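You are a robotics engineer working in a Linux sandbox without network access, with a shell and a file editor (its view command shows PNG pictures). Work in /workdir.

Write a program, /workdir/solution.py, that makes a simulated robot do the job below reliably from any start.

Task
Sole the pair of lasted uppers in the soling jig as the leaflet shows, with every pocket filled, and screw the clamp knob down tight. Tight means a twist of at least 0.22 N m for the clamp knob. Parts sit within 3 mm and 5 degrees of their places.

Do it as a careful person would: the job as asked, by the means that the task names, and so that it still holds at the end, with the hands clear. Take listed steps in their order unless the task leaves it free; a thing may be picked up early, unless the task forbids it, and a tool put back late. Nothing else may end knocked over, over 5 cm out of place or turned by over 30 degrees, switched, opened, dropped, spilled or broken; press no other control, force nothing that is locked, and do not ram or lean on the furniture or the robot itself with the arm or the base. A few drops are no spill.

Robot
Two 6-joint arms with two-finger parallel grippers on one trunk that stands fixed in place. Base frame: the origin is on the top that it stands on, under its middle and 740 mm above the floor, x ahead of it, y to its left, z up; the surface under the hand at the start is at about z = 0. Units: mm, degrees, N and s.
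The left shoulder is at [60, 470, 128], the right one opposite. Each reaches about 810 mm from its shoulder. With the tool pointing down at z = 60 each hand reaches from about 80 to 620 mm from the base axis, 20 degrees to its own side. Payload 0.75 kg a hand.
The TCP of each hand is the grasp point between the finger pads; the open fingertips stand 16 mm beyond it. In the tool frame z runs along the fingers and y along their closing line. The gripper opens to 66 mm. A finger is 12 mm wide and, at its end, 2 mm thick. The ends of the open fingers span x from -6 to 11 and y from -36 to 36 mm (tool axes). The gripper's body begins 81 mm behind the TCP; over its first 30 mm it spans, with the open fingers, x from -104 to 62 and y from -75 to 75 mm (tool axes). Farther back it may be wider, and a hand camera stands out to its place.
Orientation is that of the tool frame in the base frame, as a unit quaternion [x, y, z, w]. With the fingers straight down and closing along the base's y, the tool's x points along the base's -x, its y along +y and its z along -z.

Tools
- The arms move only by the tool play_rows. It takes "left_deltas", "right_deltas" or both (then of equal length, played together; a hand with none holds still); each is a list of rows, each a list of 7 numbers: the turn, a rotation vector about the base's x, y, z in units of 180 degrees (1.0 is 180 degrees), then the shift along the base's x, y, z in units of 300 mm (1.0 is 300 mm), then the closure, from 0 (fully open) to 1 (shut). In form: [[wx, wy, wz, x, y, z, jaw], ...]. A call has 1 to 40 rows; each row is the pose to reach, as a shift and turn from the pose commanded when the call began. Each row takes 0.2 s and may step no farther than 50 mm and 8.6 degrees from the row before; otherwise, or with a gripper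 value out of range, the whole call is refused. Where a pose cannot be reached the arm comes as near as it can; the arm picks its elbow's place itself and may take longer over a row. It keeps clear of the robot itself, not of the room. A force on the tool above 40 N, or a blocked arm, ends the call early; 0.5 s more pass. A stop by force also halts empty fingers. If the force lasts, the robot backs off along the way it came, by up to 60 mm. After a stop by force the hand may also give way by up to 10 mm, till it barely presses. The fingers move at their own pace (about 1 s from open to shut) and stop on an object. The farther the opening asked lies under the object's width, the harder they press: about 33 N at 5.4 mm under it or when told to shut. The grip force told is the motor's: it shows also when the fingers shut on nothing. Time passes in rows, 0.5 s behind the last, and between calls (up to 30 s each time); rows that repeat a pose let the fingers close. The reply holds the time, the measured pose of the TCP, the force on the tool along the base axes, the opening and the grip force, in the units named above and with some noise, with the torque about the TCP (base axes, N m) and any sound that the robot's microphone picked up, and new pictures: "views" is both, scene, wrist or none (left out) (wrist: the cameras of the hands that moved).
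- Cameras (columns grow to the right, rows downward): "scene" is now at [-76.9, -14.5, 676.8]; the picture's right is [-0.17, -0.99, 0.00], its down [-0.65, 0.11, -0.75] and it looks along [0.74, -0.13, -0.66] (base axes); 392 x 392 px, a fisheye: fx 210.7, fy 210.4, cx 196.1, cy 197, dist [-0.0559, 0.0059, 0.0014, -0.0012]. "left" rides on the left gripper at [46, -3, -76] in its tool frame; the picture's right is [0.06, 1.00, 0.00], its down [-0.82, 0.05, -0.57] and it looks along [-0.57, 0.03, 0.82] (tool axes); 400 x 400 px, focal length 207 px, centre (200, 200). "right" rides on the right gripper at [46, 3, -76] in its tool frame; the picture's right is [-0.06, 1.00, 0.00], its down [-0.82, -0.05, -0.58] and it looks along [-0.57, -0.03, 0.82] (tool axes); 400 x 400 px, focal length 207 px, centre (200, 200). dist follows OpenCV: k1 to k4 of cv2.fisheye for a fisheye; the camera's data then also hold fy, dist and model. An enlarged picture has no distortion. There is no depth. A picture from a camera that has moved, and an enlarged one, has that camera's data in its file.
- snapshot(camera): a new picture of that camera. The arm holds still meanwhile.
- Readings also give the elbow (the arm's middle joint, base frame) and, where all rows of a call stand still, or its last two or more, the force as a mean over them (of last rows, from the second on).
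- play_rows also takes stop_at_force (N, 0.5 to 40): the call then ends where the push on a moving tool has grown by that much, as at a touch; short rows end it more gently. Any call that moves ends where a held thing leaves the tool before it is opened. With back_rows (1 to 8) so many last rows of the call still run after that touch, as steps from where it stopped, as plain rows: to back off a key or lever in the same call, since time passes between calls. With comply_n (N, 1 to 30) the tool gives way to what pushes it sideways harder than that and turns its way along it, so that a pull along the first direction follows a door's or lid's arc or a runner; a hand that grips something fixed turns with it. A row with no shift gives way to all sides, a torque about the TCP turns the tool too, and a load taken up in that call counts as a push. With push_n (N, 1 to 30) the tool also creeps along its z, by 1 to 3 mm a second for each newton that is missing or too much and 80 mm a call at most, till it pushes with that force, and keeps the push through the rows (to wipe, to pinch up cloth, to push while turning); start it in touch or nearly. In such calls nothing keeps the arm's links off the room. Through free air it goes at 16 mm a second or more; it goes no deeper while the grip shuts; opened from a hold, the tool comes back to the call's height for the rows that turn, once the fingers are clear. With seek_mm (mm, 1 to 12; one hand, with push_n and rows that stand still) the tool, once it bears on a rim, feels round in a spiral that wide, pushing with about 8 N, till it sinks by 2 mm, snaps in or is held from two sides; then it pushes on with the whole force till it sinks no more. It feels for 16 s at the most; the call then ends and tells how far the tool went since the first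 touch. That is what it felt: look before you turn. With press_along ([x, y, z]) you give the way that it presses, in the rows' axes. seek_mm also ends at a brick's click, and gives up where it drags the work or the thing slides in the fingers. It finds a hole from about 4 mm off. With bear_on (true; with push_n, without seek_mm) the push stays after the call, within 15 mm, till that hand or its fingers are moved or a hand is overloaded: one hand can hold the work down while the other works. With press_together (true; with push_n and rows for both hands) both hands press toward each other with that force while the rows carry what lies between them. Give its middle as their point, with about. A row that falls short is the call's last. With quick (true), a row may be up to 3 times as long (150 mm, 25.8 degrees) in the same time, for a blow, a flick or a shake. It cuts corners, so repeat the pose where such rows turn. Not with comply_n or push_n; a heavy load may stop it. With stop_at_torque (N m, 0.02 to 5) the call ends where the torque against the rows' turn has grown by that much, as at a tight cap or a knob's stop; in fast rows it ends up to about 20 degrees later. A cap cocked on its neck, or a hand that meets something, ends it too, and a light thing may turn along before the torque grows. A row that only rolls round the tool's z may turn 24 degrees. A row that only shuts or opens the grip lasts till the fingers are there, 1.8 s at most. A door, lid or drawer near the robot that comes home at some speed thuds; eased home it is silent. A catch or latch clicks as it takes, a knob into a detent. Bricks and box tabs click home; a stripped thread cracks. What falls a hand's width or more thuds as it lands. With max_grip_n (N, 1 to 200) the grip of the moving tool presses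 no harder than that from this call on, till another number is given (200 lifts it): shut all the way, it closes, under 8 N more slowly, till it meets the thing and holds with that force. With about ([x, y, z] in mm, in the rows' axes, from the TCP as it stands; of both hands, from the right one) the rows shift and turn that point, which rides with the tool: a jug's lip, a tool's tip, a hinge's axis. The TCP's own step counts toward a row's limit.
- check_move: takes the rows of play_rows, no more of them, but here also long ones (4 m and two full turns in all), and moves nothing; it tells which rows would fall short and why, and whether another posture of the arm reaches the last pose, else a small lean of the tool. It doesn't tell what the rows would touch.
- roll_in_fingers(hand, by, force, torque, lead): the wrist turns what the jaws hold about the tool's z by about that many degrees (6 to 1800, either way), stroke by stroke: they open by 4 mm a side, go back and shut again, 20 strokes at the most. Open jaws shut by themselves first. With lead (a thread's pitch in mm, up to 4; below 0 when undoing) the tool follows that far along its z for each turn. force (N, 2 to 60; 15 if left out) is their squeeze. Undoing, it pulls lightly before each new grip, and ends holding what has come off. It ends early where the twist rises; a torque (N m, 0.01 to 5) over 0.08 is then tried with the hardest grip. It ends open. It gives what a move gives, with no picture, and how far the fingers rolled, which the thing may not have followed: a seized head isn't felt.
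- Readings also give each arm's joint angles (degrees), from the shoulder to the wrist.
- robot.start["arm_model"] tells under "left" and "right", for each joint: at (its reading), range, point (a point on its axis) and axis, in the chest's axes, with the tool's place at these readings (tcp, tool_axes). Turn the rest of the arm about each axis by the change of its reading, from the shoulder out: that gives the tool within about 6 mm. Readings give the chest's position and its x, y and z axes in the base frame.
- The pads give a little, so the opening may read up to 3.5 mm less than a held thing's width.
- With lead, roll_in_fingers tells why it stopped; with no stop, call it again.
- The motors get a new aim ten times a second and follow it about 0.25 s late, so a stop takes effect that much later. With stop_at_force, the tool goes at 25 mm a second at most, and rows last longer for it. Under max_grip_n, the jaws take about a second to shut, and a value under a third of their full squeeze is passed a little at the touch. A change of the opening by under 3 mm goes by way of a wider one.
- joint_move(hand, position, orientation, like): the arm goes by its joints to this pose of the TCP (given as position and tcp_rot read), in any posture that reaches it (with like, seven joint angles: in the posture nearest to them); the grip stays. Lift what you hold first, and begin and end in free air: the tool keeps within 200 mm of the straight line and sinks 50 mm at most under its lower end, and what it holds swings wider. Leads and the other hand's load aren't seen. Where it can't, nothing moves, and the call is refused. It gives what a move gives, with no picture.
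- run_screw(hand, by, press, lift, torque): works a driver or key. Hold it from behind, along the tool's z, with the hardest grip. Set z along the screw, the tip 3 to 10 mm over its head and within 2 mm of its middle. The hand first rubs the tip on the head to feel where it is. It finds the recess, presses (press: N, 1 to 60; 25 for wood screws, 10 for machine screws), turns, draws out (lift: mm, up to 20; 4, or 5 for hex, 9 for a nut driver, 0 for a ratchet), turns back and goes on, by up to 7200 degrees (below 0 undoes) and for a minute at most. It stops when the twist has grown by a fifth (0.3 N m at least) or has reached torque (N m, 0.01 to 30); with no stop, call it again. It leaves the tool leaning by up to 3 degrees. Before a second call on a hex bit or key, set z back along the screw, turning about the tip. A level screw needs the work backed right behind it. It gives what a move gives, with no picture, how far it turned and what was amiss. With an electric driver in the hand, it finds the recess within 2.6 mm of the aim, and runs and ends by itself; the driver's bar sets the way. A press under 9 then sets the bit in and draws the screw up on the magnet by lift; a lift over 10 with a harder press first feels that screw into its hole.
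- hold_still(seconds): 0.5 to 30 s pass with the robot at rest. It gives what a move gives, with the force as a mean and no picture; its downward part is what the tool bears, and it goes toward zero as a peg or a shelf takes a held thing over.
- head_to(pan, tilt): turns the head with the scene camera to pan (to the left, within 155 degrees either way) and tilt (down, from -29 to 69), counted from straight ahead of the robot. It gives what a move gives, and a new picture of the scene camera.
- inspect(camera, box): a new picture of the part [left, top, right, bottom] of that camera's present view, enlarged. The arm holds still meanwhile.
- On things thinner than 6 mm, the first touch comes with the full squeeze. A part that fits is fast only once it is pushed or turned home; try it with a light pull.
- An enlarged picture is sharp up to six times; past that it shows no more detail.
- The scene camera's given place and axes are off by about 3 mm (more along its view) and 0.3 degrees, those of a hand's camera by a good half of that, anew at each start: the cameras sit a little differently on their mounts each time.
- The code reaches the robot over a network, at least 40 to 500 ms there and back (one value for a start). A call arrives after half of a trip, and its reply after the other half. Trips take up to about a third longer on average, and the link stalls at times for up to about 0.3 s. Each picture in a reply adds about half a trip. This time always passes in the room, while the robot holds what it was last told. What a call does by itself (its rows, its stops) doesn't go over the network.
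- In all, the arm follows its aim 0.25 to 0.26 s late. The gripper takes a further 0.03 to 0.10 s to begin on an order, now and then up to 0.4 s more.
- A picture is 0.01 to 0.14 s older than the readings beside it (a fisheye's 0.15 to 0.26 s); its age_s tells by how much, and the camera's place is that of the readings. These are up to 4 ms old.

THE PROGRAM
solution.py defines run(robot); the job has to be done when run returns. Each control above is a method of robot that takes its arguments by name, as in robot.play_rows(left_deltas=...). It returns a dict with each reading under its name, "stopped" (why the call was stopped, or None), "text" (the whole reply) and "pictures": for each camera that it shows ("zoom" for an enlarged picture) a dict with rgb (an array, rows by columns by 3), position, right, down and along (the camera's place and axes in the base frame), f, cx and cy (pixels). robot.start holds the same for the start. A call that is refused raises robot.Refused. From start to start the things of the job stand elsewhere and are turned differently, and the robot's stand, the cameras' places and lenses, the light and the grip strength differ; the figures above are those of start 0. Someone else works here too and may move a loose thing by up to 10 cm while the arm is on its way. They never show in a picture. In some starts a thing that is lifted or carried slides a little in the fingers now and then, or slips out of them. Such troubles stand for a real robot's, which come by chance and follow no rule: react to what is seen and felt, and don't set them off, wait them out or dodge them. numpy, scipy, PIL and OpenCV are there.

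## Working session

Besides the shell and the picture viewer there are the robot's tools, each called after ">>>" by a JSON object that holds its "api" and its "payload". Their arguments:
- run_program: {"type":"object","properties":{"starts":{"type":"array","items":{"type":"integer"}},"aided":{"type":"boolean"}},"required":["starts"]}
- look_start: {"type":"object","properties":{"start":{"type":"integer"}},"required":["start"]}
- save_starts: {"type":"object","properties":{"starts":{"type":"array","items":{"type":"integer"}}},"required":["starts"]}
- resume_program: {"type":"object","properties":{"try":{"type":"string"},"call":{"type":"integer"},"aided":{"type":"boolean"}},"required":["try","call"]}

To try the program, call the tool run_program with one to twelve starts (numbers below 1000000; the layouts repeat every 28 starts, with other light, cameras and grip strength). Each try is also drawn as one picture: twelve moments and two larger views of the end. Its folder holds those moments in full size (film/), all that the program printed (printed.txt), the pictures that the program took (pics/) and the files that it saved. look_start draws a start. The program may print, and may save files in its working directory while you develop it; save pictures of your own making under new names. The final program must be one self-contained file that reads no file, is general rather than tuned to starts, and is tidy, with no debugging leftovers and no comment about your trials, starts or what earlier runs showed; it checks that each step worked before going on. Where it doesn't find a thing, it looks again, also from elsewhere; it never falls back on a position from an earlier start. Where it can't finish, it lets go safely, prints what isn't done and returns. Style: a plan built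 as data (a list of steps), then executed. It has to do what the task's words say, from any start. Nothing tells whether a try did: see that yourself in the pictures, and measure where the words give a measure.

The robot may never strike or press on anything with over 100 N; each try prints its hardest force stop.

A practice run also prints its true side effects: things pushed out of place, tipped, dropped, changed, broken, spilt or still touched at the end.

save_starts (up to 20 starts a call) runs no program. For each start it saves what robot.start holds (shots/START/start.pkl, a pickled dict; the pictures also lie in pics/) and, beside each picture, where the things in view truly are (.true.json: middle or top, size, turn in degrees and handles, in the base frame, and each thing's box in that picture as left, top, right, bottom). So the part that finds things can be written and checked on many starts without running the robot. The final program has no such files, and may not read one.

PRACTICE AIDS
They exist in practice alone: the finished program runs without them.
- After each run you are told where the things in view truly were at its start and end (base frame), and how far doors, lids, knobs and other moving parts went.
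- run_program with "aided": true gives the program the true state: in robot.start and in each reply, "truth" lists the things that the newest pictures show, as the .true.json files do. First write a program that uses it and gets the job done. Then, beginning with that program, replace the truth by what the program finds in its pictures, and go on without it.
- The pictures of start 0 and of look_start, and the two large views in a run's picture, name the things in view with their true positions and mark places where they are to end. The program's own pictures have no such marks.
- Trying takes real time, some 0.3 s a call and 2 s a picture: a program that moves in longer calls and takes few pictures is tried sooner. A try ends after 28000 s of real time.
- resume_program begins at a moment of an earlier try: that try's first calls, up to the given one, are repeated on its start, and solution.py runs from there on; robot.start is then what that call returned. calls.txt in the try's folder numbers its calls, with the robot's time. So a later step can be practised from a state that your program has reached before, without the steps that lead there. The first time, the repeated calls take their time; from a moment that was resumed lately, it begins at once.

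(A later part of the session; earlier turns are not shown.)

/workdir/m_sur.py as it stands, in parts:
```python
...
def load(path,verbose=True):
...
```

```bash
cd /workdir && cat src/g_job.py t_dev.py mk.py L.py
```

```text
# ---------------------------------------------------------------- the job

Step = namedtuple('Step', 'action name kind base seat entry', defaults=[None] * 4)
"""Put a part of a kind on the base at the seat (in the base's frame); it is guided over the last entry mm."""


def soling_plan():
    def pocket(side, centre):
        return shift(centre[0], centre[1] * SIDES[side], MIDSOLE_BED - POCKET_DEPTH)

    steps = [Step('place', f'{side} outsole', OUTSOLE[side], 'jig', shift(2.4, 62 * sign, PLATE_TOP), 6)
             for side, sign in SIDES.items()]
    steps += [Step('place', f'{side} midsole', MIDSOLE[side], f'{side} outsole', shift(z=OUTSOLE_FLOOR), 6) for side in SIDES]
    steps += [Step('place', f'{side} {kind.name}', kind, f'{side} midsole', pocket(side, centre), POCKET_DEPTH)
              for side in SIDES for kind, centre in ((SHANK, SHANK_POCKET), (LIGHT, LIGHT_POCKET))]
    steps += [Step('place', f'{side} {where} pad', PAD, f'{side} midsole', pocket(side, centre), POCKET_DEPTH)
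              for side in SIDES for where, centre in zip(('heel', 'outer', 'inner'), ROUND_POCKETS)]
    steps += [Step('place', f'{side} upper', UPPER[side], f'{side} midsole', shift(z=MIDSOLE_BED), 6) for side in SIDES]
    steps += [Step('place', f'{side} cap', CAP, f'{side} upper', shift(NECK_X, 0, NECK_TOP - 10), 10) for side in SIDES]
    steps += [Step('place', 'press bar', BAR, 'jig', flat(STUD_X, 0, 122, 90), STUD_TOP - 122)]
    steps += [Step('place', 'clamp knob', KNOB, 'jig', shift(STUD_X, 0, STUD_TOP - 2), 2)]
    return steps


PLAN = soling_plan()


class Job:
    """Carries out the steps of the plan."""

    def __init__(self, robot):
        self.robot, self.belief = robot, Belief()
        self.arms = [Arm(robot, side, self.belief) for side in SIDES]
        self.scene = Scene(robot, self.belief, [step.kind for step in PLAN if step.kind])
        self.placed = {'jig': self.scene.jig}

    # getting about

    def held(self, arm):
        return next((part for part in self.scene.parts if part.known and part.parent is arm), None)

    @staticmethod
    def rest(arm):
        return arm.solve(shift(230, 560 * SIDES[arm.side], 330) @ DOWN)

    def park(self, arm):
        if norm(arm.joints - self.rest(arm)) > 10:
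            self.drive(arm, self.rest(arm))

    def drive(self, arm, joints):
        part = self.held(arm)
        points = hand_points(max(arm.gap, FULL_GAP * (1 - arm.closure)))
        if part:
            points = np.vstack([points, carry(part.local(), part.kind.skin)])
        arm.follow(route(arm, self.scene.ground(part), points, joints))

    def travel(self, arm, T):
        """Go to T, or as near as the arm reaches, with the other arm out of the way."""
        for other in self.arms:
            if other is not arm:
                self.park(other)
        joints = raised(arm, T, 0)
        if joints is None:
            raise Trouble('the pose is out of reach')
        self.drive(arm, joints)

    # finding things

    def survey(self):
        scene = self.scene
        views = scene.tiles()
        if not scene.jig.known:
            scene.find_fixtures(views)
        scene.find_parts(views, scene.head_camera, ['head'], scene.loose())

    def prepare(self):
        for arm in self.arms:
            arm.jump(self.rest(arm))
        self.survey()
        for arm in self.arms:
            self.calibrate(arm)

    def calibrate(self, arm):
        """Learn the arm's errors from looks at the jig in various postures."""
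        sign, jig, ground, count = SIDES[arm.side], self.scene.jig, self.scene.ground(), 0
        for yaw, lean, bearing, distance in ((0, 10, -40, 340), (80, 15, -100, 340), (-60, 22, -60, 320), (-140, 22, -50, 320),
                                             (30, 25, -30, 320), (-100, 12, -60, 330), (120, 22, -70, 320), (-30, 28, -90, 320)):
            R = turn('z', sign * bearing) @ turn('y', -lean) @ turn('z', sign * (yaw - bearing)) @ DOWN
            eye = carry(jig.pose(), [0, 10 * sign, 10]) - distance * carry(R, [-0.2, 0, 0.98])
            T = shift(*(eye - carry(R, arm.mount()[:3, 3]))) @ R
            if count == 5 or arm.slack(arm.solve(T)) < 0 or ground.room(carry(shift(z=-20) @ T, hand_points(FULL_GAP))) < 15:
                continue
            self.travel(arm, T)
            view = arm.view()
            if not count:
                self.fit_mount(arm, view)
            rolls = [{(arm.groups[0], 5): roll} for roll in ((0,) if count else (-5, 0, 5))]
            fit = self.scene.look(arm, view, [jig], 24 if count else 40, rolls, (10, 5, 3, 2), near=0)
            if fit.score[jig] > 0.5:
                self.belief.accept(fit)
                count += 1
        if count < 2:
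            raise Trouble(f'the {arm.side} hand does not see the jig')

    def fit_mount(self, arm, view):
        def layout_from(values):
            return [(view, FINGERS[s], inv(arm.mount(values)) @ shift(y=s * arm.gap / 2), True) for s in (-1, 1)]

        depths = [{(arm.groups[2], 2): z} for z in (-6, -3, 0, 3, 6)]
        self.belief.accept(self.belief.fit(arm.groups[2:], layout_from, guesses=depths))

    def observe(self, arm, focus, close=False, search=0, least=0.45):
        """Look at these things with the hand's camera and take in what is seen."""
        view = arm.view((90, 90, 310, 310) if close else None)
        for reach in sorted({search, 30}):
            fit = self.scene.look(arm, view, focus, reach)
            unseen = [thing for thing in focus if fit.score[thing] < least and (fit.count[thing] > 12 or thing is focus[0])]
            if not unseen:
                self.belief.accept(fit)
                return fit
        raise Trouble(f'the {unseen[0].kind.name} is not where it should be')

    # picking and placing

    def choose(self, step):
        """The part for a step, how to move it, and a spot on the table if it has to be set down on the way."""
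        target, options = self.placed[step.base].pose() @ step.seat, []
        parts = [part for part in self.scene.loose(step.kind) if part.known]
        if not parts:
            raise Trouble(f'no {step.kind.name} is in sight')
        ground = self.scene.ground()
        places = {arm: stations(arm, ground, step.kind, shift(z=self.standoff(step)) @ target, step.entry + 6) for arm in self.arms}
        for part in parts:
            ground = self.scene.ground(part)
            picks = {arm: stations(arm, ground, step.kind, part.pose(), 30) for arm in self.arms}
            choice = min((best_choice(arm, step.kind, picks[arm], places[arm]) for arm in self.arms), key=lambda c: c.cost)
            outward = np.sign(step.seat[1, 3] + self.placed[step.base].local()[1, 3]) * part.pose()[1, 3] / 300
            options.append((choice.cost - outward, part, choice, ground, picks))
        cost, part, choice, ground, picks = min(options, key=lambda option: (option[0], min(min(p) for p in option[4].values())))
        if cost > 16:
            detour, first_leg, spot = relay(self.arms, ground, part, picks, places)
            if detour < cost + 4:
                return part, first_leg, spot
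        if cost == np.inf:
            raise Trouble(f'the {step.kind.name} cannot be reached')
        return part, choice, None

    @staticmethod
    def standoff(step):
        """How far above its seat a part is let go: the fingertips cannot follow it into a pocket."""
        return step.entry - step.kind.grips[0].tips + 0.6 if step.entry == step.kind.height else 0.0

    def pick(self, part, choice):
        arm, grasp = choice.arm, choice.grasp

        def goal(height=0.0):
            return shift(z=height) @ part.pose() @ turn('z', choice.pick_turn) @ grasp.tool

        room = self.scene.ground(part).room(carry(goal(), hand_points(grasp.width + 5)))
        arm.closure = max(0.0, 1 - (grasp.width + 5 + np.clip(room - 1, 0, 7)) / FULL_GAP)
        above = part.kind.height - part.kind.grips[0].tips + 7
        self.travel(arm, goal(above + 60))
        part.loosen(lying(3, 3))
        self.observe(arm, [part], search=20)
        arm.go(goal(above))
        part.loosen(lying(1, 1))
        self.observe(arm, [part])
        arm.settle(goal(above), 0.8, 3)
        arm.go(goal(), 4)
        arm.settle(goal(), 2, 0.8, 3)
        found = inv(arm.pose()) @ part.pose() @ turn('z', choice.pick_turn)
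        arm.set_gap(0)
        if not grasp.width - 4.5 < arm.gap < grasp.width + 2.5:
            raise Trouble(f'the fingers did not close on the {part.kind.name}')
        pivot = grasp.tool @ shift(*FINGERTIP.mean(0))
        miss = untwist(inv(pivot) @ grasp.tool @ found @ pivot) * [1, 0, 1, 0.5, 1, 0]
        part.put(inv(grasp.tool) @ pivot @ twist(miss) @ inv(pivot), [1.2, 0.7, 1.2, 1.5, 2, 2], arm, pivot)
        arm.go(shift(z=25) @ arm.pose(), 8)

    def put_down(self, part, choice, base, seat, entry, standoff=0.0):
        """Set the held part on its seat in the base (None: on the table), and let go."""
        arm = choice.arm
        focus = [part] + ([base] if base else [])

        def target():
            return (base.pose() if base else shift()) @ seat @ turn('z', choice.place_turn)

        def goal(height):
            return shift(z=height) @ target() @ inv(part.local())

        def observe(close=False):
            part.loosen(free(0.5, 0.7))
            self.observe(arm, focus, close)

        self.travel(arm, goal(entry + 30))
        if base and base is not self.scene.jig:
            base.loosen(lying(0.3, 0.3))
        observe()
        for attempt in range(4):
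            arm.go(goal(entry + 5), 8)
            observe(part.kind.turns != (0,))
            arm.settle(goal(entry + 2.5), 0.4, 1.5)
            arm.go(goal(standoff - 1.5), 2, learn=False)
            observe(part.kind.turns != (0,))
            miss = untwist(inv(target()) @ part.pose())
            proud = carry(inv(target()) @ part.pose(), at_height(part.kind.blocks[0][0], 0))[:, 2].max() - standoff
            print('   miss', miss.round(1), 'proud', round(proud, 1), arm.force)
            if proud < 2.5:
                break
        else:
            raise Trouble(f'the {part.kind.name} does not go into its place')
        arm.set_gap(choice.grasp.width + 5)
        part.put(seat @ turn('z', choice.place_turn), [0.5, 0.5, 2, 2, 2, 1.5], base)
        arm.go(shift(z=45) @ arm.pose(), 8)
        self.observe(arm, [part], least=0.0)
        print('   rests', self.belief[part.name].round(1))
        part.put(part.before @ twist(self.belief[part.name] * [1, 1, 0, 0, 0, 1]), [0.4, 0.4, 0.2, 0.1, 0.1, 0.3], base)

    def place(self, step):
        part, choice, spot = self.choose(step)
        if spot is not None:
            self.pick(part, choice)
            self.put_down(part, choice, None, spot, 0)
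            part, choice, _ = self.choose(step)
        self.pick(part, choice)
        self.put_down(part, choice, self.placed[step.base], step.seat, step.entry, self.standoff(step))
        part.done, self.placed[step.name] = True, part


def run(robot):
    job = Job(robot)
    job.prepare()
    for step in PLAN:
        getattr(job, step.action)(step)
import pickle, time, traceback, copy
np.set_printoptions(precision=2, suppress=True, linewidth=200)
LOG, STATE, _look, _run, _tiles = [], dict(step='prep', n=0), Scene.look, run, Scene.tiles
def _draw(fit, view, text):
    im = cv2.resize(np.clip(view.rgb[..., ::-1], 0, 255).astype(np.uint8), None, fx=1.5, fy=1.5, interpolation=cv2.INTER_CUBIC)
    for e, (f, w) in zip(fit.edges, fit.picks):
        for u, k in zip(e.pixels, w):
            cv2.circle(im, tuple(np.round(((u + .5) * 1.5 - .5) * 16).astype(int)), 14, (0, 255, 0) if k > .4 else (0, 0, 255), -1, cv2.LINE_AA, 4)
    cv2.putText(im, text, (3, 14), 0, .5, (0, 255, 255))
    return im
def look(self, arm, view, focus, *a, **k):
    fit = _look(self, arm, view, focus, *a, **k); STATE['n'] += 1; n = STATE['n']
    txt = ' '.join(f'{t.name[-11:]}:{fit.score[t]:.2f}/{fit.count[t]:.0f}' for t in focus)
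    d = untwist(inv(arm.pose()) @ arm.pose(fit.values))
    print(f'  L{n} {txt} sur {fit.surprise:.1f} arm {d[:3].round(1)} own {(fit.values[focus[0].name] - self.belief[focus[0].name]).round(1)}')
    cv2.imwrite(f'L{n:03d}.jpg', _draw(fit, view, f'{n} {STATE["step"]} {txt}'))
    LOG.append(dict(n=n, step=STATE['step'], view={**view.__dict__, 'rgb': view.rgb.astype(np.uint8)}, cam=arm.camera(fit.values), tool=arm.pose(fit.values), gap=arm.gap, side=arm.side, joints=arm.joints,
                    focus=[t.name for t in focus], things={t.name: (t.kind.name, t.pose(fit.values)) for t in self.things()}))
    return fit
def tiles(self):
    v = _tiles(self); LOG.append(dict(n=-1, tiles=[{**t.__dict__, 'rgb': t.rgb.astype(np.uint8)} for t in v])); return v
Scene.look, Scene.tiles = look, tiles
def _wrap(cls, name, after):
    old = getattr(cls, name)
    def new(self, *a, **k):
        r = old(self, *a, **k); after(self, r, *a, **k); return r
    setattr(cls, name, new)
_wrap(Arm, 'set_gap', lambda s, r, g: print(f'  gap {g:.1f} -> {s.gap} {s.grip}N z {s.pose()[2,3]:.1f} F {s.force}'))
_wrap(Job, 'choose', lambda s, r, step, *a: print(f'  choice {r[0].name} {r[0].pose()[:2,3].round()} {r[1].arm.side} cost {r[1].cost:.1f} w {r[1].grasp.width:.0f} lean {np.degrees(np.arccos(min(1,-r[1].grasp.tool[2,2]))):.0f}', 'RELAY' if r[2] is not None else ''))
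class Counting:
    def __init__(s, r): s.r, s.start, s.Refused, s.calls, s.clock = r, r.start, r.Refused, 0, 0
    def __getattr__(s, name):
        def f(**k):
            rep = getattr(s.r, name)(**k); s.calls += 1; s.clock = rep.get('clock', s.clock)
            for key in rep:
                if 'sound' in key or 'hear' in key: print('  SOUND', rep[key])
            if rep.get('stopped'): print('  STOP', name, rep['stopped'])
            if name == 'roll_in_fingers': print(rep['text'][:400])
            return rep
        return f
STOP, TOURS, RESUME, MOVES = None, (), None, True
def _go(s, r, goal, step=25.0, **k):
    if MOVES and step <= 8: print('    go', step, (s.pose()[:3, 3] - goal[:3, 3]).round(1), untwist(s.pose() @ inv(goal))[3:].round(1))
_wrap(Arm, 'go', _go)
def dump(job):
    nm = lambda p: None if p is None else getattr(p, 'name', None) or p.side
    return dict(belief=job.belief.__dict__, calls=job.robot.calls, placed={k: v.name for k, v in job.placed.items()},
                arms=[{k: v for k, v in a.__dict__.items() if k not in ('robot', 'belief', 'reply')} for a in job.arms],
                things={t.name: {**{k: v for k, v in t.__dict__.items() if k not in ('belief', 'kind')}, 'parent': nm(t.parent)} for t in [job.scene.jig, job.scene.leaflet] + job.scene.parts})
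def restore(robot, d):
    init = Arm.__init__
    def fake(self, robot, side, belief): self.__dict__.update(d['arms'][side == 'right']); self.robot, self.belief = robot, belief
    Arm.__init__ = fake; job = Job(robot); Arm.__init__ = init
    job.belief.__dict__.update(d['belief']); T = {t.name: t for t in [job.scene.jig, job.scene.leaflet] + job.scene.parts}; T.update({a.side: a for a in job.arms})
    for n, v in d['things'].items(): T[n].__dict__.update(v); T[n].parent = T.get(v['parent'])
    job.placed = {k: T[v] for k, v in d['placed'].items()}
    return job
def tour(job, step):
    part = job.placed[step.name]; STATE['step'] = 'tour ' + step.name; ground = job.scene.ground()
    for side in ('left', 'right'):
        arm = job.arms[side == 'right']; sign = SIDES[side]; arm.closure = 0.0; n = 0
        c = carry(job.scene.jig.pose(), [-10, 50 * sign, part.pose()[2, 3] + part.kind.height / 2])
        for yaw, lean, bearing, dist in ((0, 5, 0, 200), (90, 10, -90, 200), (-90, 25, -90, 210), (170, 10, -30, 200), (-140, 30, -40, 220), (40, 35, -50, 210), (-40, 20, -40, 190), (130, 25, -60, 220)):
            R = turn('z', sign * bearing) @ turn('y', -lean) @ turn('z', sign * (yaw - bearing)) @ DOWN
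            for extra in (0, 30, 60):
                T = shift(*(c - (dist + extra) * carry(R, [-0.12, 0, 0.99]) - carry(R, arm.mount()[:3, 3]))) @ R
                if arm.slack(arm.solve(T)) < 0 or ground.room(carry(shift(z=-10) @ T, hand_points(FULL_GAP))) < 11: continue
                try: job.travel(arm, T); job.observe(arm, [job.scene.jig], least=0.0)
                except Trouble as e: print(e)
                break
def _step(name):
    old = getattr(Job, name)
    def new(self, step):
        STATE['step'] = step.name; print(f'== {step.name} call {self.robot.calls} t {self.robot.clock:.0f}')
        pickle.dump(dump(self), open(f'state_{self.robot.calls}.pkl', 'wb'))
        if step.name == STOP: raise SystemExit
        r = old(self, step)
        if step.name in TOURS: tour(self, step)
        return r
    setattr(Job, name, new)
for _n in {s.action for s in PLAN}: _step(_n)
def run(robot):
    robot = Counting(robot); t0 = time.time()
    try:
        if RESUME:
            d = pickle.loads(__import__('base64').b64decode(RESUME)); robot.calls = d['calls']; job = restore(robot, d)
            if 'EXPERIMENT' in globals(): EXPERIMENT(job)
            else:
                for step in PLAN:
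                    if step.name not in job.placed: getattr(job, step.action)(step)
        else: _run(robot)
    except SystemExit: pass
    except Exception: traceback.print_exc(file=__import__('sys').stdout)
    print('END calls', robot.calls, 't', robot.clock, 'real', round(time.time() - t0))
    pickle.dump(LOG, open('log.pkl', 'wb'))
import sys,glob
# mk.py [extra file | python statement]... -> solution.py from src/*.py
s=''.join(open(f).read() for f in sorted(glob.glob('src/*.py')))
import base64
for e in sys.argv[1:]: s+='\nRESUME='+repr(base64.b64encode(open(e,'rb').read()))+'\n' if e.endswith('.pkl') else '\n\n'+(open(e).read() if e.endswith('.py') else e+'\n')
open('solution.py','w').write(s); compile(s,'solution.py','exec'); print(len(s.splitlines()),'lines')
import sys,glob,subprocess
# L.py run n n n ... [cols]: sheet of look pictures
import cv2,numpy as np
d=glob.glob(f'/workdir/runs/{sys.argv[1]}*')[0]; ns=[]
for a in sys.argv[2:]:
    ns+=list(range(int(a.split('-')[0]),int(a.split('-')[-1])+1))
ims=[cv2.imread(f'{d}/L{n:03d}.jpg') for n in ns]; ims=[i for i in ims if i is not None]; cols=3 if len(ims)<=6 else 4
S=600 if cols==3 else 450; ims=[cv2.resize(i,(S,S),interpolation=cv2.INTER_AREA) for i in ims]
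cols=min(cols,len(ims))
while len(ims)%cols: ims.append(np.zeros_like(ims[0]))
cv2.imwrite('/tmp/m.png',np.vstack([np.hstack(ims[i:i+cols]) for i in range(0,len(ims),cols)]))
```

```bash
cd /workdir && cat dev.py; cat t_fric.py t_prec.py; cat m_fric.py
```

```text
import pickle,glob,json,sys,time
for f in sorted(glob.glob('/workdir/src/*.py')):
    exec(compile(open(f).read(),f,'exec'))
np.set_printoptions(precision=2,suppress=True,linewidth=200)
def draw(view,items,scale=2):
    im=cv2.resize(np.clip(view.rgb[...,::-1],0,255).astype(np.uint8),None,fx=scale,fy=scale,interpolation=cv2.INTER_CUBIC)
    for px,col in items:
        for u in px: cv2.circle(im,tuple(np.round(((u+.5)*scale-.5)*16).astype(int)),14,col,-1,cv2.LINE_AA,4)
    return im
def sheet(ims,cols,path='/tmp/m.png'):
    S=max(max(i.shape[:2]) for i in ims); o=[]
    for i in ims:
        c=np.zeros((S,S,3),np.uint8); c[:i.shape[0],:i.shape[1]]=i; o.append(c)
    while len(o)%cols: o.append(np.zeros((S,S,3),np.uint8))
    cv2.imwrite(path,np.vstack([np.hstack(o[i:i+cols]) for i in range(0,len(o),cols)]))
def reading(l,h): return pose(l[h+'_position'],Rotation.from_quat(l[h+'_tcp_rot']).as_matrix())
def drawfit(fit,view,scale=2):
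    it=[]
    for e,(f,w) in zip(fit.edges,fit.picks):
        if e.view is view and len(e): it+=[(e.pixels[w>0.4],(0,255,0)),(e.pixels[w<=0.4],(0,0,255))]
    return draw(view,it,scale)
def bundle(build,th,th0,ths,obs,reaches=(4,3,2,2),verbose=True,spacing=3.0):
    """build(th)->dict name->Shape. obs: dicts with x, info, layout(x,shapes)."""
    th=np.array(th,float); n=len(th); Pth=np.diag(1/np.square(ths))
    for reach in reaches:
        S=build(th); names={id(s):k for k,s in S.items()}
        dS=[build(th+0.01*e) for e in np.eye(n)]
        D={k:np.stack([(d[k].points-S[k].points)/0.01 for d in dS],2) for k in S}
        data=[]
        for o in obs:
            lo=lambda x:o['layout'](x,S); lay=lo(o['x']); E=edges_in(lay,spacing); tr=[l for l in lay if l[3]]
            Jx=np.einsum('nk,nkj->nj',np.vstack([e.normals for e in E]),linearise(lo,o['x'],E)); Jt=[]
            for e,(v,s,T,_) in zip(E,tr):
                if not len(e): continue
                e.scan(reach+1)
                G=np.stack([(e.offsets(T,e.points+0.01*a)-e.offsets(T))/0.01 for a in np.eye(3)],1)
                if id(s) in names:
                    d=D[names[id(s)]]; dP=d[e.first]*(1-e.share[...,None])+d[e.second]*e.share[...,None]; Jt.append(np.einsum('nk,nkj->nj',G,dP))
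                else: Jt.append(np.zeros((len(e),n)))
            E=[e for e in E if len(e)]
            if not E: continue
            data.append(dict(o=o,E=E,Jx=Jx,Jt=np.vstack(Jt),dx=np.zeros(len(o['x'])),cuts=np.cumsum([len(e) for e in E])[:-1],tw=np.concatenate([e.weights for e in E])))
        dt=np.zeros(n)
        for spread in np.geomspace(reach*0.6,max(0.7,reach*0.2),5):
            H=Pth.copy(); g=-Pth@(th-th0); 
            for d in data:
                off=d['Jx']@d['dx']+d['Jt']@dt
                pk=[e.choose(a,spread) for e,a in zip(d['E'],np.split(off,d['cuts']))]
                f,w=(np.concatenate(c) for c in zip(*pk)); d['res']=f-off; d['w']=w; w=w*d['tw']; o=d['o']
                o['edges'],o['picks']=d['E'],pk
                A=(d['Jx'].T*w)@d['Jx']+o['info']; B=(d['Jx'].T*w)@d['Jt']; a=(d['Jx'].T*w)@f-o['info']@o['x']
                d['Ai']=np.linalg.inv(A); d['B']=B; d['a']=a
                H+=(d['Jt'].T*w)@d['Jt']-B.T@d['Ai']@B; g+=(d['Jt'].T*w)@f-B.T@d['Ai']@a
            dt=np.linalg.solve(H,g)
            for d in data: d['dx']=d['Ai']@(d['a']-d['B']@dt)
        th=th+dt
        for d in data: d['o']['x']=d['o']['x']+d['dx']; d['o']['score']=d['w'].mean()
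        r=np.concatenate([d['res'] for d in data]); w=np.concatenate([d['w'] for d in data])
        if verbose: print('reach',reach,'rms',np.sqrt((w*r*r).sum()/w.sum()).round(3),'score',w.mean().round(3),'step',np.abs(dt).max().round(2),flush=True)
    return th,np.sqrt(np.diag(np.linalg.inv(H)))
class O:
    def __init__(s,o): s.edges,s.picks=o['edges'],o['picks']
def partviews(name=None):
    out=[]
    for d in pickle.load(open('/workdir/partviews.pkl','rb')):
        if name and name not in d['t']['name']: continue
        v=View.__new__(View); v.__dict__=dict(d['view']); v.rgb=v.rgb.astype(np.float32); d['v']=v
        d['P']=flat(*d['t']['centre'][:2],0,d['t']['yaw']); out.append(d)
    return out
def rectify(v,C,z,L=180,W=80,k=6):
    X,Y=np.meshgrid((np.arange(L*k)+.5)/k-L/2,W/2-(np.arange(W*k)+.5)/k)
    px=v.pixels(carry(C,np.c_[X.ravel(),Y.ravel(),np.full(X.size,z)])).reshape(*X.shape,2).astype(np.float32)
    im=np.clip(cv2.remap(v.rgb,px,None,cv2.INTER_CUBIC)[...,::-1],0,255).astype(np.uint8).copy()
    for x in range(-(L//20)*10,L//2+1,10):
        for y in range(-(W//20)*10,W//2+1,10): cv2.circle(im,(int((x+L/2)*k),int((W/2-y)*k)),3 if x==0 or y==0 else 1,(0,255,255),-1)
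    return im
def mkview(d):
    v=View.__new__(View); v.__dict__=dict(d); v.rgb=v.rgb.astype(np.float32); return v
def looks(run):
    L=pickle.load(open(glob.glob(f'/workdir/runs/{run}*/log.pkl')[0],'rb')); out={}
    for l in L:
        if l['n']>0: l['v']=mkview(l['view']); out[l['n']]=l
    return out
def run(robot):
    import pickle
    b=Belief(); log=[]
    a=Arm(robot,'right',b); a.jump(a.joints)
    a.jump(a.solve(shift(400,-130,200)@DOWN))
    a.follow(a.line(shift(400,-130,150)@DOWN))
    def rec(tag): log.append((tag,a.aim.copy(),a.joints.copy(),a.force.copy(),a.reply['clock']))
    rec('s')
    for k in range(2): a.read(robot.hold_still(seconds=3)); rec('hold')
    st=np.array([.06,.25,.15,.12,.12,.08])
    for sg,n in((1,16),(-1,18),(1,18)):
        for k in range(n):
            a.send([a.aim+sg*st*(1 if k<n-5 else 0.3)]); rec('step')
        for k in range(2): a.read(robot.hold_still(seconds=2)); rec('hold')
    for rows in(1,3,8):
      for sg in(-1,1):
        a.send([a.aim+sg*st*14*(k+1)/rows for k in range(rows)]); rec('ramp%d'%rows)
        a.read(robot.hold_still(seconds=1)); rec('hold')
        for k in range(2): a.send([a.aim+sg*st]); rec('step')
    pickle.dump(log,open('log.pkl','wb'))
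def run(robot):
    import pickle
    b=Belief(); rng=np.random.default_rng(0); log=[]
    for side,sg in(('left',1),('right',-1)):
        a=Arm(robot,side,b); a.jump(a.joints)
        def go(T,tag,step=25,hold=0):
            q=a.solve(T); p=a.line(T,step); q0=a.joints; a.follow(p+[p[-1]]*hold); e=a.tool()[:3,3]-T[:3,3]
            log.append((side,tag,q0,q,a.joints,a.aim,e,a.bias.copy()))
        for k in range(6):
            P=np.array([420,sg*130,230.]); hold=k%2
            go(pose(P)@DOWN,'far')
            P=P+[*rng.uniform(-30,10,1),*rng.uniform(-10,10,1),-50]; go(pose(P)@DOWN,'near%d'%hold,hold=hold)
            P=P+[*rng.uniform(-3,3,2),-15]; go(pose(P)@DOWN,'down%d'%hold,5,hold)
            for i in range(4): go(pose(P)@DOWN,'fix%d%d'%(i,hold),hold=hold)
            P=P+[0,0,-3]; go(pose(P)@DOWN,'down3_%d'%hold,2,hold)
            P=P+[0,0,-8]; go(pose(P)@DOWN,'down8_%d'%hold,2,hold)
            P=P+[0,0,10]; go(pose(P)@DOWN,'up10',3)
        a.jump(a.solve(shift(200,sg*470,300)@DOWN))
    pickle.dump(log,open('log.pkl','wb'))
exec(open('m_arm.py').read().split('blocks=')[0])
for s in(0,5,12):
    L=pickle.load(open(f'runs/007_start{s}/log.pkl','rb'))
    for h in('left','right'):
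        rows=[];qp=None
        for l in L:
            if h+'_position' not in l: continue
            p,R,q=kin.rd(l,h); qc=kin.ik(h,*l['cmd'][h])
            if qp is not None and qc is not None and np.abs(q-qp).max()>1 and np.abs(q-qc).max()<6: rows.append((q-qc,q-qp,grav(h,q),l['tag']=='jm'))
            qp=q
        E,D,G,JM=map(np.array,zip(*rows)); txt=''
        for j in range(6):
            for jm in(0,1):
              m=(np.abs(D[:,j])>1.0)&(JM==jm); sg=np.sign(D[m,j]); g=G[m,j]
              A=np.c_[np.ones(m.sum()),-sg] if j in(0,5) else np.c_[g,-sg,-sg*np.abs(g)]
              c=np.linalg.lstsq(A,E[m,j],rcond=None)[0]
              if jm==0: txt+=f' j{j+1}{c}±{np.std(A@c-E[m,j]):.2f}'
              else: txt+=f'/{np.std(A@c-E[m,j]):.2f}'
        print(s,h,txt)
print(G.min(0),G.max(0))
```

View /workdir/start0/pics/000_scene.png

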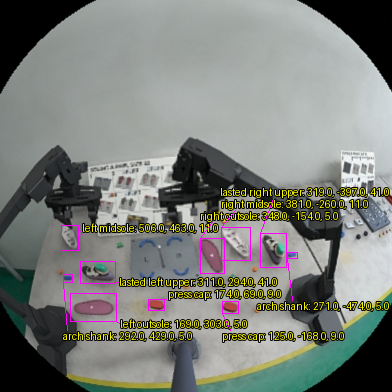

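```bash
cd /workdir && cat > /tmp/f.py <<'E'
import pickle,numpy as np
np.set_printoptions(precision=2,suppress=True,linewidth=200)
for s in (0,):
    L=pickle.load(open(f'runs/009_start{s}/log.pkl','rb')); q0=L[0][2]; a0=L[0][1]
    print(q0)
    for tag,aim,q,F,t in L: print(f'{tag:6s}',(aim-q0).round(2),(q-q0).round(2),(q-aim).round(2),F)
E
python /tmp/f.py
```

```text
[44.98 25.45 69.51 -0.14 84.98 45.  ]
s      [-0.14 -0.41 -0.01 -0.26 -0.01  0.25] [0. 0. 0. 0. 0. 0.] [ 0.14  0.41  0.01  0.26  0.01 -0.25] [1.5 3.6 3.7]
hold   [-0.14 -0.41 -0.01 -0.26 -0.01  0.25] [-0.04  0.05  0.17 -0.05 -0.09  0.02] [ 0.09  0.46  0.19  0.21 -0.08 -0.24] [0.25 0.9  3.24]
hold   [-0.14 -0.41 -0.01 -0.26 -0.01  0.25] [-0.07  0.11  0.19 -0.05 -0.06  0.01] [ 0.07  0.52  0.2   0.21 -0.04 -0.24] [-0.65 -0.13  2.21]
step   [-0.08 -0.16  0.14 -0.14  0.11  0.33] [-0.05  0.28  0.3  -0.06  0.26  0.3 ] [ 0.03  0.44  0.16  0.08  0.15 -0.03] [-7.6 -7.  -0.9]
step   [-0.02  0.09  0.29 -0.02  0.23  0.41] [-0.08  0.46  0.25  0.12  0.28  0.29] [-0.06  0.37 -0.04  0.14  0.05 -0.12] [-1.  -0.4  2.6]
step   [0.04 0.34 0.44 0.1  0.35 0.49] [-0.09  0.85  0.4   0.11  0.22  0.29] [-0.13  0.52 -0.04  0.01 -0.12 -0.2 ] [-2.1 -2.8  1. ]
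step   [0.1  0.59 0.59 0.22 0.47 0.57] [0.01 1.04 0.48 0.15 0.22 0.31] [-0.09  0.45 -0.11 -0.07 -0.24 -0.26] [ 0.8 -0.1  3. ]
step   [0.16 0.84 0.74 0.34 0.59 0.65] [0.13 1.25 0.71 0.14 0.43 0.31] [-0.03  0.41 -0.02 -0.19 -0.16 -0.34] [ 0.  -0.2  3.7]
step   [0.22 1.09 0.89 0.46 0.71 0.73] [0.16 1.48 0.79 0.44 0.61 0.6 ] [-0.06  0.39 -0.1  -0.02 -0.1  -0.14] [-0.5 -1.6  1.2]
step   [0.28 1.34 1.04 0.58 0.83 0.81] [0.2  1.71 1.15 0.44 0.71 0.6 ] [-0.08  0.38  0.11 -0.14 -0.11 -0.21] [-3.7 -5.   0.4]
step   [0.34 1.59 1.19 0.7  0.95 0.89] [0.22 1.89 1.42 0.62 0.73 0.6 ] [-0.12  0.3   0.23 -0.07 -0.22 -0.29] [2.5 1.1 3.7]
step   [0.4  1.84 1.34 0.82 1.07 0.97] [0.31 2.1  1.42 0.65 0.85 0.62] [-0.09  0.26  0.08 -0.17 -0.22 -0.35] [0.5 0.  3.1]
step   [0.46 2.09 1.49 0.94 1.19 1.05] [0.34 2.38 1.52 0.94 0.93 0.9 ] [-0.13  0.29  0.03  0.   -0.25 -0.15] [-0.5  0.2  3.6]
step   [0.52 2.34 1.64 1.06 1.31 1.13] [0.39 2.6  1.72 0.93 0.99 0.92] [-0.13  0.26  0.08 -0.13 -0.31 -0.22] [-0.5 -1.1  3.1]
step   [0.54 2.41 1.68 1.09 1.34 1.16] [0.47 2.72 1.98 0.96 1.12 1.01] [-0.07  0.31  0.29 -0.14 -0.22 -0.15] [-2.2 -3.2  1.1]
step   [0.56 2.49 1.73 1.13 1.38 1.18] [0.51 2.83 1.94 0.94 1.26 1.02] [-0.05  0.34  0.21 -0.19 -0.12 -0.16] [-3.9 -4.6  0.7]
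step   [0.58 2.56 1.77 1.17 1.41 1.2 ] [0.51 2.84 2.01 1.04 1.24 1.02] [-0.06  0.28  0.24 -0.13 -0.18 -0.19] [1.1 0.2 4.4]
step   [0.6  2.64 1.82 1.2  1.45 1.23] [0.52 2.86 2.01 1.14 1.23 1.02] [-0.08  0.22  0.19 -0.07 -0.21 -0.21] [-0.7 -0.8  2.5]
step   [0.61 2.71 1.86 1.24 1.49 1.25] [0.54 3.23 2.01 1.15 1.54 1.02] [-0.08  0.52  0.14 -0.09  0.06 -0.23] [-5.1 -6.1  0.5]
hold   [0.61 2.71 1.86 1.24 1.49 1.25] [0.55 3.26 1.97 1.14 1.59 1.  ] [-0.07  0.55  0.1  -0.1   0.1  -0.25] [-4.49 -5.4  -0.06]
hold   [0.61 2.71 1.86 1.24 1.49 1.25] [0.57 3.29 1.97 1.15 1.57 1.  ] [-0.05  0.57  0.1  -0.09  0.09 -0.25] [-3.99 -4.51  0.  ]
step   [0.55 2.46 1.71 1.12 1.37 1.17] [0.57 3.32 1.94 1.15 1.58 1.  ] [ 0.02  0.86  0.22  0.04  0.22 -0.17] [-3.3 -3.2 -0.2]
step   [0.49 2.21 1.56 1.   1.25 1.09] [0.56 3.34 1.87 1.15 1.49 1.  ] [ 0.07  1.13  0.31  0.15  0.25 -0.09] [-5.6 -6.1 -2.4]
step   [0.43 1.96 1.41 0.88 1.13 1.01] [0.56 3.32 1.88 0.95 1.32 1.  ] [ 0.12  1.35  0.46  0.08  0.19 -0.01] [-2.2 -1.2 -1.1]
step   [0.37 1.71 1.26 0.76 1.01 0.93] [0.54 3.29 1.79 0.94 1.15 1.02] [0.17 1.58 0.52 0.18 0.14 0.09] [-2.3 -1.9 -2.2]
step   [0.31 1.46 1.11 0.64 0.89 0.85] [0.41 3.25 1.67 0.91 1.09 0.92] [0.1  1.79 0.56 0.27 0.21 0.07] [-3.2 -3.1 -3.8]
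step   [0.25 1.21 0.96 0.52 0.77 0.77] [0.41 3.28 1.27 0.54 1.08 0.93] [0.16 2.07 0.3  0.02 0.31 0.16] [-2.6 -2.7 -5.4]
step   [0.19 0.96 0.81 0.4  0.65 0.69] [0.39 3.24 1.22 0.52 0.74 0.92] [0.2  2.28 0.4  0.12 0.1  0.23] [ 6.8  7.5 -0.6]
step   [0.13 0.71 0.66 0.28 0.53 0.61] [0.22 3.23 1.19 0.45 0.73 0.81] [0.08 2.52 0.53 0.18 0.2  0.2 ] [ 3.9  4.6 -3.1]
step   [0.07 0.46 0.51 0.16 0.41 0.53] [0.22 2.77 1.01 0.25 0.32 0.82] [ 0.15  2.3   0.49  0.09 -0.09  0.28] [ 9.3 10.   0.3]
step   [0.01 0.21 0.36 0.04 0.29 0.45] [0.2  2.73 0.69 0.21 0.45 0.79] [0.19 2.51 0.32 0.17 0.16 0.34] [ 1.4  2.1 -4.3]
step   [-0.05 -0.04  0.21 -0.08  0.17  0.37] [0.11 2.68 0.17 0.13 0.69 0.51] [ 0.16  2.71 -0.05  0.21  0.52  0.14] [ 2.5  2.8 -4.3]
step   [-0.11 -0.29  0.06 -0.2   0.05  0.29] [ 0.12  2.53  0.16 -0.07  0.51  0.31] [0.23 2.82 0.1  0.13 0.46 0.02] [ 0.2  0.9 -4.4]
step   [-0.17 -0.54 -0.09 -0.32 -0.07  0.21] [ 0.09  1.87  0.11 -0.27  0.13  0.31] [0.26 2.41 0.2  0.05 0.2  0.1 ] [ 9.4 10.6 -0.1]
step   [-0.18 -0.61 -0.13 -0.36 -0.11  0.19] [ 0.09  1.85  0.1  -0.27  0.13  0.31] [0.27 2.46 0.23 0.09 0.24 0.12] [ 0.5  0.7 -4.4]
step   [-0.2  -0.69 -0.18 -0.39 -0.15  0.16] [ 0.01  1.82 -0.24 -0.26  0.32  0.21] [ 0.22  2.51 -0.06  0.13  0.47  0.05] [-1.3 -1.6 -4.3]
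step   [-0.22 -0.76 -0.22 -0.43 -0.18  0.14] [-0.02  1.82 -0.32 -0.28  0.02  0.21] [ 0.2   2.58 -0.1   0.15  0.2   0.07] [ 9.9 10.3  0.4]
step   [-0.24 -0.84 -0.27 -0.47 -0.22  0.12] [-0.07  1.74 -0.25 -0.26 -0.02  0.2 ] [0.17 2.58 0.01 0.2  0.2  0.08] [ 9.1 10.   0.1]
step   [-0.26 -0.91 -0.31 -0.5  -0.25  0.09] [-0.07  1.7  -0.22 -0.28 -0.07  0.2 ] [0.19 2.61 0.09 0.22 0.19 0.11] [ 5.8  5.8 -2.5]
hold   [-0.26 -0.91 -0.31 -0.5  -0.25  0.09] [-0.06  1.63 -0.25 -0.33 -0.01  0.22] [0.2  2.54 0.06 0.17 0.24 0.13] [ 5.42  6.15 -2.12]
hold   [-0.26 -0.91 -0.31 -0.5  -0.25  0.09] [-0.08  1.52 -0.24 -0.36 -0.01  0.22] [0.17 2.43 0.07 0.15 0.25 0.13] [ 5.09  5.74 -1.87]
step   [-0.2  -0.66 -0.16 -0.38 -0.13  0.17] [-0.1   1.52  0.02 -0.38 -0.35  0.22] [ 0.1   2.19  0.18  0.   -0.22  0.05] [10.5 10.3  2.3]
step   [-0.14 -0.41 -0.01 -0.26 -0.01  0.25] [-0.11  1.49  0.06 -0.37 -0.17  0.21] [ 0.03  1.9   0.08 -0.1  -0.16 -0.04] [6.7 6.1 0.3]
step   [-0.08 -0.16  0.14 -0.14  0.11  0.33] [-0.1   1.46  0.18 -0.29  0.32  0.19] [-0.03  1.62  0.04 -0.15  0.21 -0.14] [ 0.2 -0.6 -1.4]
step   [-0.02  0.09  0.29 -0.02  0.23  0.41] [-0.08  1.46  0.27 -0.29  0.1   0.2 ] [-0.07  1.37 -0.02 -0.26 -0.12 -0.22] [7.1 6.1 2.4]
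step   [0.04 0.34 0.44 0.1  0.35 0.49] [-0.09  1.45  0.39  0.11  0.31  0.19] [-0.13  1.11 -0.05  0.01 -0.04 -0.31] [ 1.1  0.8 -0.1]
step   [0.1  0.59 0.59 0.22 0.47 0.57] [0.02 1.46 0.61 0.14 0.43 0.21] [-0.09  0.87  0.03 -0.08 -0.03 -0.37] [3.9 4.4 3.1]
step   [0.16 0.84 0.74 0.34 0.59 0.65] [0.1  1.46 0.76 0.31 0.61 0.61] [-0.06  0.62  0.02 -0.03  0.02 -0.04] [-1.8 -2.6  1.1]
step   [0.22 1.09 0.89 0.46 0.71 0.73] [0.11 1.51 0.98 0.52 0.72 0.61] [-0.11  0.42  0.09  0.07  0.02 -0.13] [2.8 2.8 3.1]
step   [0.28 1.34 1.04 0.58 0.83 0.81] [0.23 1.7  1.05 0.53 1.02 0.61] [-0.06  0.37  0.02 -0.05  0.19 -0.21] [-2.4 -2.9  0.9]
step   [0.34 1.59 1.19 0.7  0.95 0.89] [0.3  1.89 1.22 0.53 0.95 0.62] [-0.05  0.31  0.03 -0.17  0.01 -0.27] [-1.6 -1.7  0.7]
step   [0.4  1.84 1.34 0.82 1.07 0.97] [0.31 2.36 1.36 0.82 1.18 0.9 ] [-0.1   0.52  0.02 -0.    0.12 -0.07] [-5.3 -5.8 -0.2]
step   [0.46 2.09 1.49 0.94 1.19 1.05] [0.42 2.56 1.41 0.83 1.22 0.92] [-0.05  0.47 -0.08 -0.11  0.04 -0.13] [-0.9 -2.   1.4]
step   [0.52 2.34 1.64 1.06 1.31 1.13] [0.46 2.63 1.59 0.86 1.22 0.91] [-0.06  0.29 -0.05 -0.2  -0.08 -0.22] [1.7 0.9 2.8]
step   [0.54 2.41 1.68 1.09 1.34 1.16] [0.46 2.67 1.7  0.86 1.21 0.91] [-0.08  0.26  0.01 -0.24 -0.13 -0.25] [0.9 1.6 4.1]
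step   [0.56 2.49 1.73 1.13 1.38 1.18] [0.52 2.88 1.69 0.9  1.29 1.  ] [-0.04  0.4  -0.04 -0.23 -0.08 -0.18] [-2.2 -4.1  1.6]
step   [0.58 2.56 1.77 1.17 1.41 1.2 ] [0.54 2.91 1.8  0.91 1.29 1.  ] [-0.04  0.35  0.03 -0.25 -0.12 -0.2 ] [1.6 1.2 3.5]
step   [0.6  2.64 1.82 1.2  1.45 1.23] [0.53 2.93 1.84 0.93 1.29 1.  ] [-0.06  0.3   0.02 -0.28 -0.16 -0.23] [2.  1.3 4. ]
step   [0.61 2.71 1.86 1.24 1.49 1.25] [0.65 3.06 1.88 0.95 1.51 1.  ] [ 0.03  0.34  0.01 -0.29  0.03 -0.25] [-1.2 -1.6  1.6]
hold   [0.61 2.71 1.86 1.24 1.49 1.25] [0.63 3.11 1.94 1.02 1.51 1.  ] [ 0.02  0.4   0.08 -0.21  0.03 -0.26] [0.66 0.68 2.69]
hold   [0.61 2.71 1.86 1.24 1.49 1.25] [0.64 3.15 2.01 1.05 1.53 1.02] [ 0.02  0.44  0.14 -0.19  0.05 -0.23] [-0.01 -0.08  2.14]
ramp1  [-0.23 -0.79 -0.24 -0.44 -0.19  0.13] [-0.11  1.69  0.25 -0.19  0.4   0.01] [ 0.12  2.48  0.49  0.25  0.6  -0.13] [ 1.1  2.  -4.4]
hold   [-0.23 -0.79 -0.24 -0.44 -0.19  0.13] [-0.13  1.43  0.11 -0.34  0.26  0.  ] [ 0.1   2.22  0.34  0.1   0.45 -0.13] [ 2.85  3.57 -3.13]
step   [-0.29 -1.04 -0.39 -0.56 -0.31  0.05] [-0.23  1.4  -0.41 -0.39  0.33 -0.07] [ 0.05  2.44 -0.03  0.18  0.65 -0.13] [-1.4 -0.7 -5.9]
step   [-0.35 -1.29 -0.54 -0.68 -0.43 -0.03] [-0.25  1.38 -0.45 -0.46  0.18 -0.08] [ 0.09  2.67  0.09  0.22  0.62 -0.05] [ 3.7  4.4 -2.3]
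ramp1  [0.49 2.21 1.56 1.   1.25 1.09] [0.39 2.56 1.01 0.82 1.51 0.82] [-0.1   0.35 -0.56 -0.18  0.27 -0.28] [ 0.6 -0.2  2.8]
hold   [0.49 2.21 1.56 1.   1.25 1.09] [0.43 2.62 1.19 0.94 1.53 0.9 ] [-0.07  0.41 -0.37 -0.06  0.29 -0.19] [ 0.97 -0.16  2.9 ]
step   [0.55 2.46 1.71 1.12 1.37 1.17] [0.57 2.74 1.57 0.91 1.41 1.01] [ 0.02  0.28 -0.14 -0.21  0.04 -0.16] [1.4 0.3 3.5]
step   [0.61 2.71 1.86 1.24 1.49 1.25] [0.61 3.05 1.59 1.15 1.54 1.04] [-0.    0.34 -0.27 -0.09  0.05 -0.22] [0.9 0.4 3.6]
ramp3  [-0.23 -0.79 -0.24 -0.44 -0.19  0.13] [-0.08  1.85  0.11 -0.17  0.33  0.03] [ 0.14  2.63  0.34  0.27  0.53 -0.1 ] [ 1.1  1.5 -4.3]
hold   [-0.23 -0.79 -0.24 -0.44 -0.19  0.13] [-0.09  1.77 -0.02 -0.14  0.31  0.03] [ 0.14  2.55  0.22  0.3   0.51 -0.1 ] [ 0.8   1.71 -4.42]
step   [-0.29 -1.04 -0.39 -0.56 -0.31  0.05] [-0.18  1.34 -0.07 -0.35 -0.22  0.02] [ 0.11  2.38  0.32  0.21  0.09 -0.03] [6.3 8.5 0.1]
step   [-0.35 -1.29 -0.54 -0.68 -0.43 -0.03] [-0.26  1.31 -0.2  -0.37 -0.24  0.  ] [0.09 2.6  0.33 0.31 0.2  0.03] [-0.7  0.2 -5.1]
ramp3  [0.49 2.21 1.56 1.   1.25 1.09] [0.4  2.33 1.71 0.84 0.85 0.92] [-0.09  0.12  0.15 -0.16 -0.39 -0.17] [1.5 0.4 2.5]
hold   [0.49 2.21 1.56 1.   1.25 1.09] [0.38 2.53 1.78 0.91 0.92 0.91] [-0.11  0.32  0.21 -0.09 -0.32 -0.18] [-0.87 -1.32  1.88]
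step   [0.55 2.46 1.71 1.12 1.37 1.17] [0.45 2.87 1.79 0.93 1.3  1.01] [-0.1   0.4   0.07 -0.18 -0.07 -0.16] [-4.5 -6.  -0.9]
step   [0.61 2.71 1.86 1.24 1.49 1.25] [0.45 3.09 1.8  1.11 1.39 0.98] [-0.17  0.38 -0.07 -0.12 -0.09 -0.27] [-0.5 -0.7  3.7]
ramp8  [-0.23 -0.79 -0.24 -0.44 -0.19  0.13] [-0.09  1.99 -0.19 -0.36  0.21  0.22] [0.14 2.78 0.04 0.08 0.41 0.09] [ 4.3  6.8 -1.4]
hold   [-0.23 -0.79 -0.24 -0.44 -0.19  0.13] [-0.12  1.88 -0.2  -0.39  0.11  0.21] [0.11 2.67 0.04 0.06 0.3  0.08] [ 5.76  6.59 -1.44]
step   [-0.29 -1.04 -0.39 -0.56 -0.31  0.05] [-0.17  1.81 -0.44 -0.46  0.12  0.12] [ 0.11  2.85 -0.06  0.1   0.43  0.07] [-0.3  1.2 -5.7]
step   [-0.35 -1.29 -0.54 -0.68 -0.43 -0.03] [-0.18  1.25 -0.48 -0.64 -0.45  0.13] [ 0.16  2.54  0.06  0.04 -0.02  0.15] [10.2 11.3  2.2]
ramp8  [0.49 2.21 1.56 1.   1.25 1.09] [0.34 2.94 1.1  0.85 1.23 0.8 ] [-0.15  0.73 -0.47 -0.15 -0.02 -0.29] [-2.  -2.   1.5]
hold   [0.49 2.21 1.56 1.   1.25 1.09] [0.38 2.95 1.19 0.85 1.32 0.81] [-0.11  0.74 -0.37 -0.15  0.08 -0.28] [-2.04 -2.72  0.89]
step   [0.55 2.46 1.71 1.12 1.37 1.17] [0.49 3.16 1.17 0.84 1.4  0.92] [-0.06  0.7  -0.54 -0.28  0.03 -0.26] [ 0.7 -1.3  3.1]
step   [0.61 2.71 1.86 1.24 1.49 1.25] [0.49 3.28 1.36 1.12 1.48 0.91] [-0.13  0.57 -0.51 -0.12 -0.01 -0.35] [0.5 0.9 1.9]
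```

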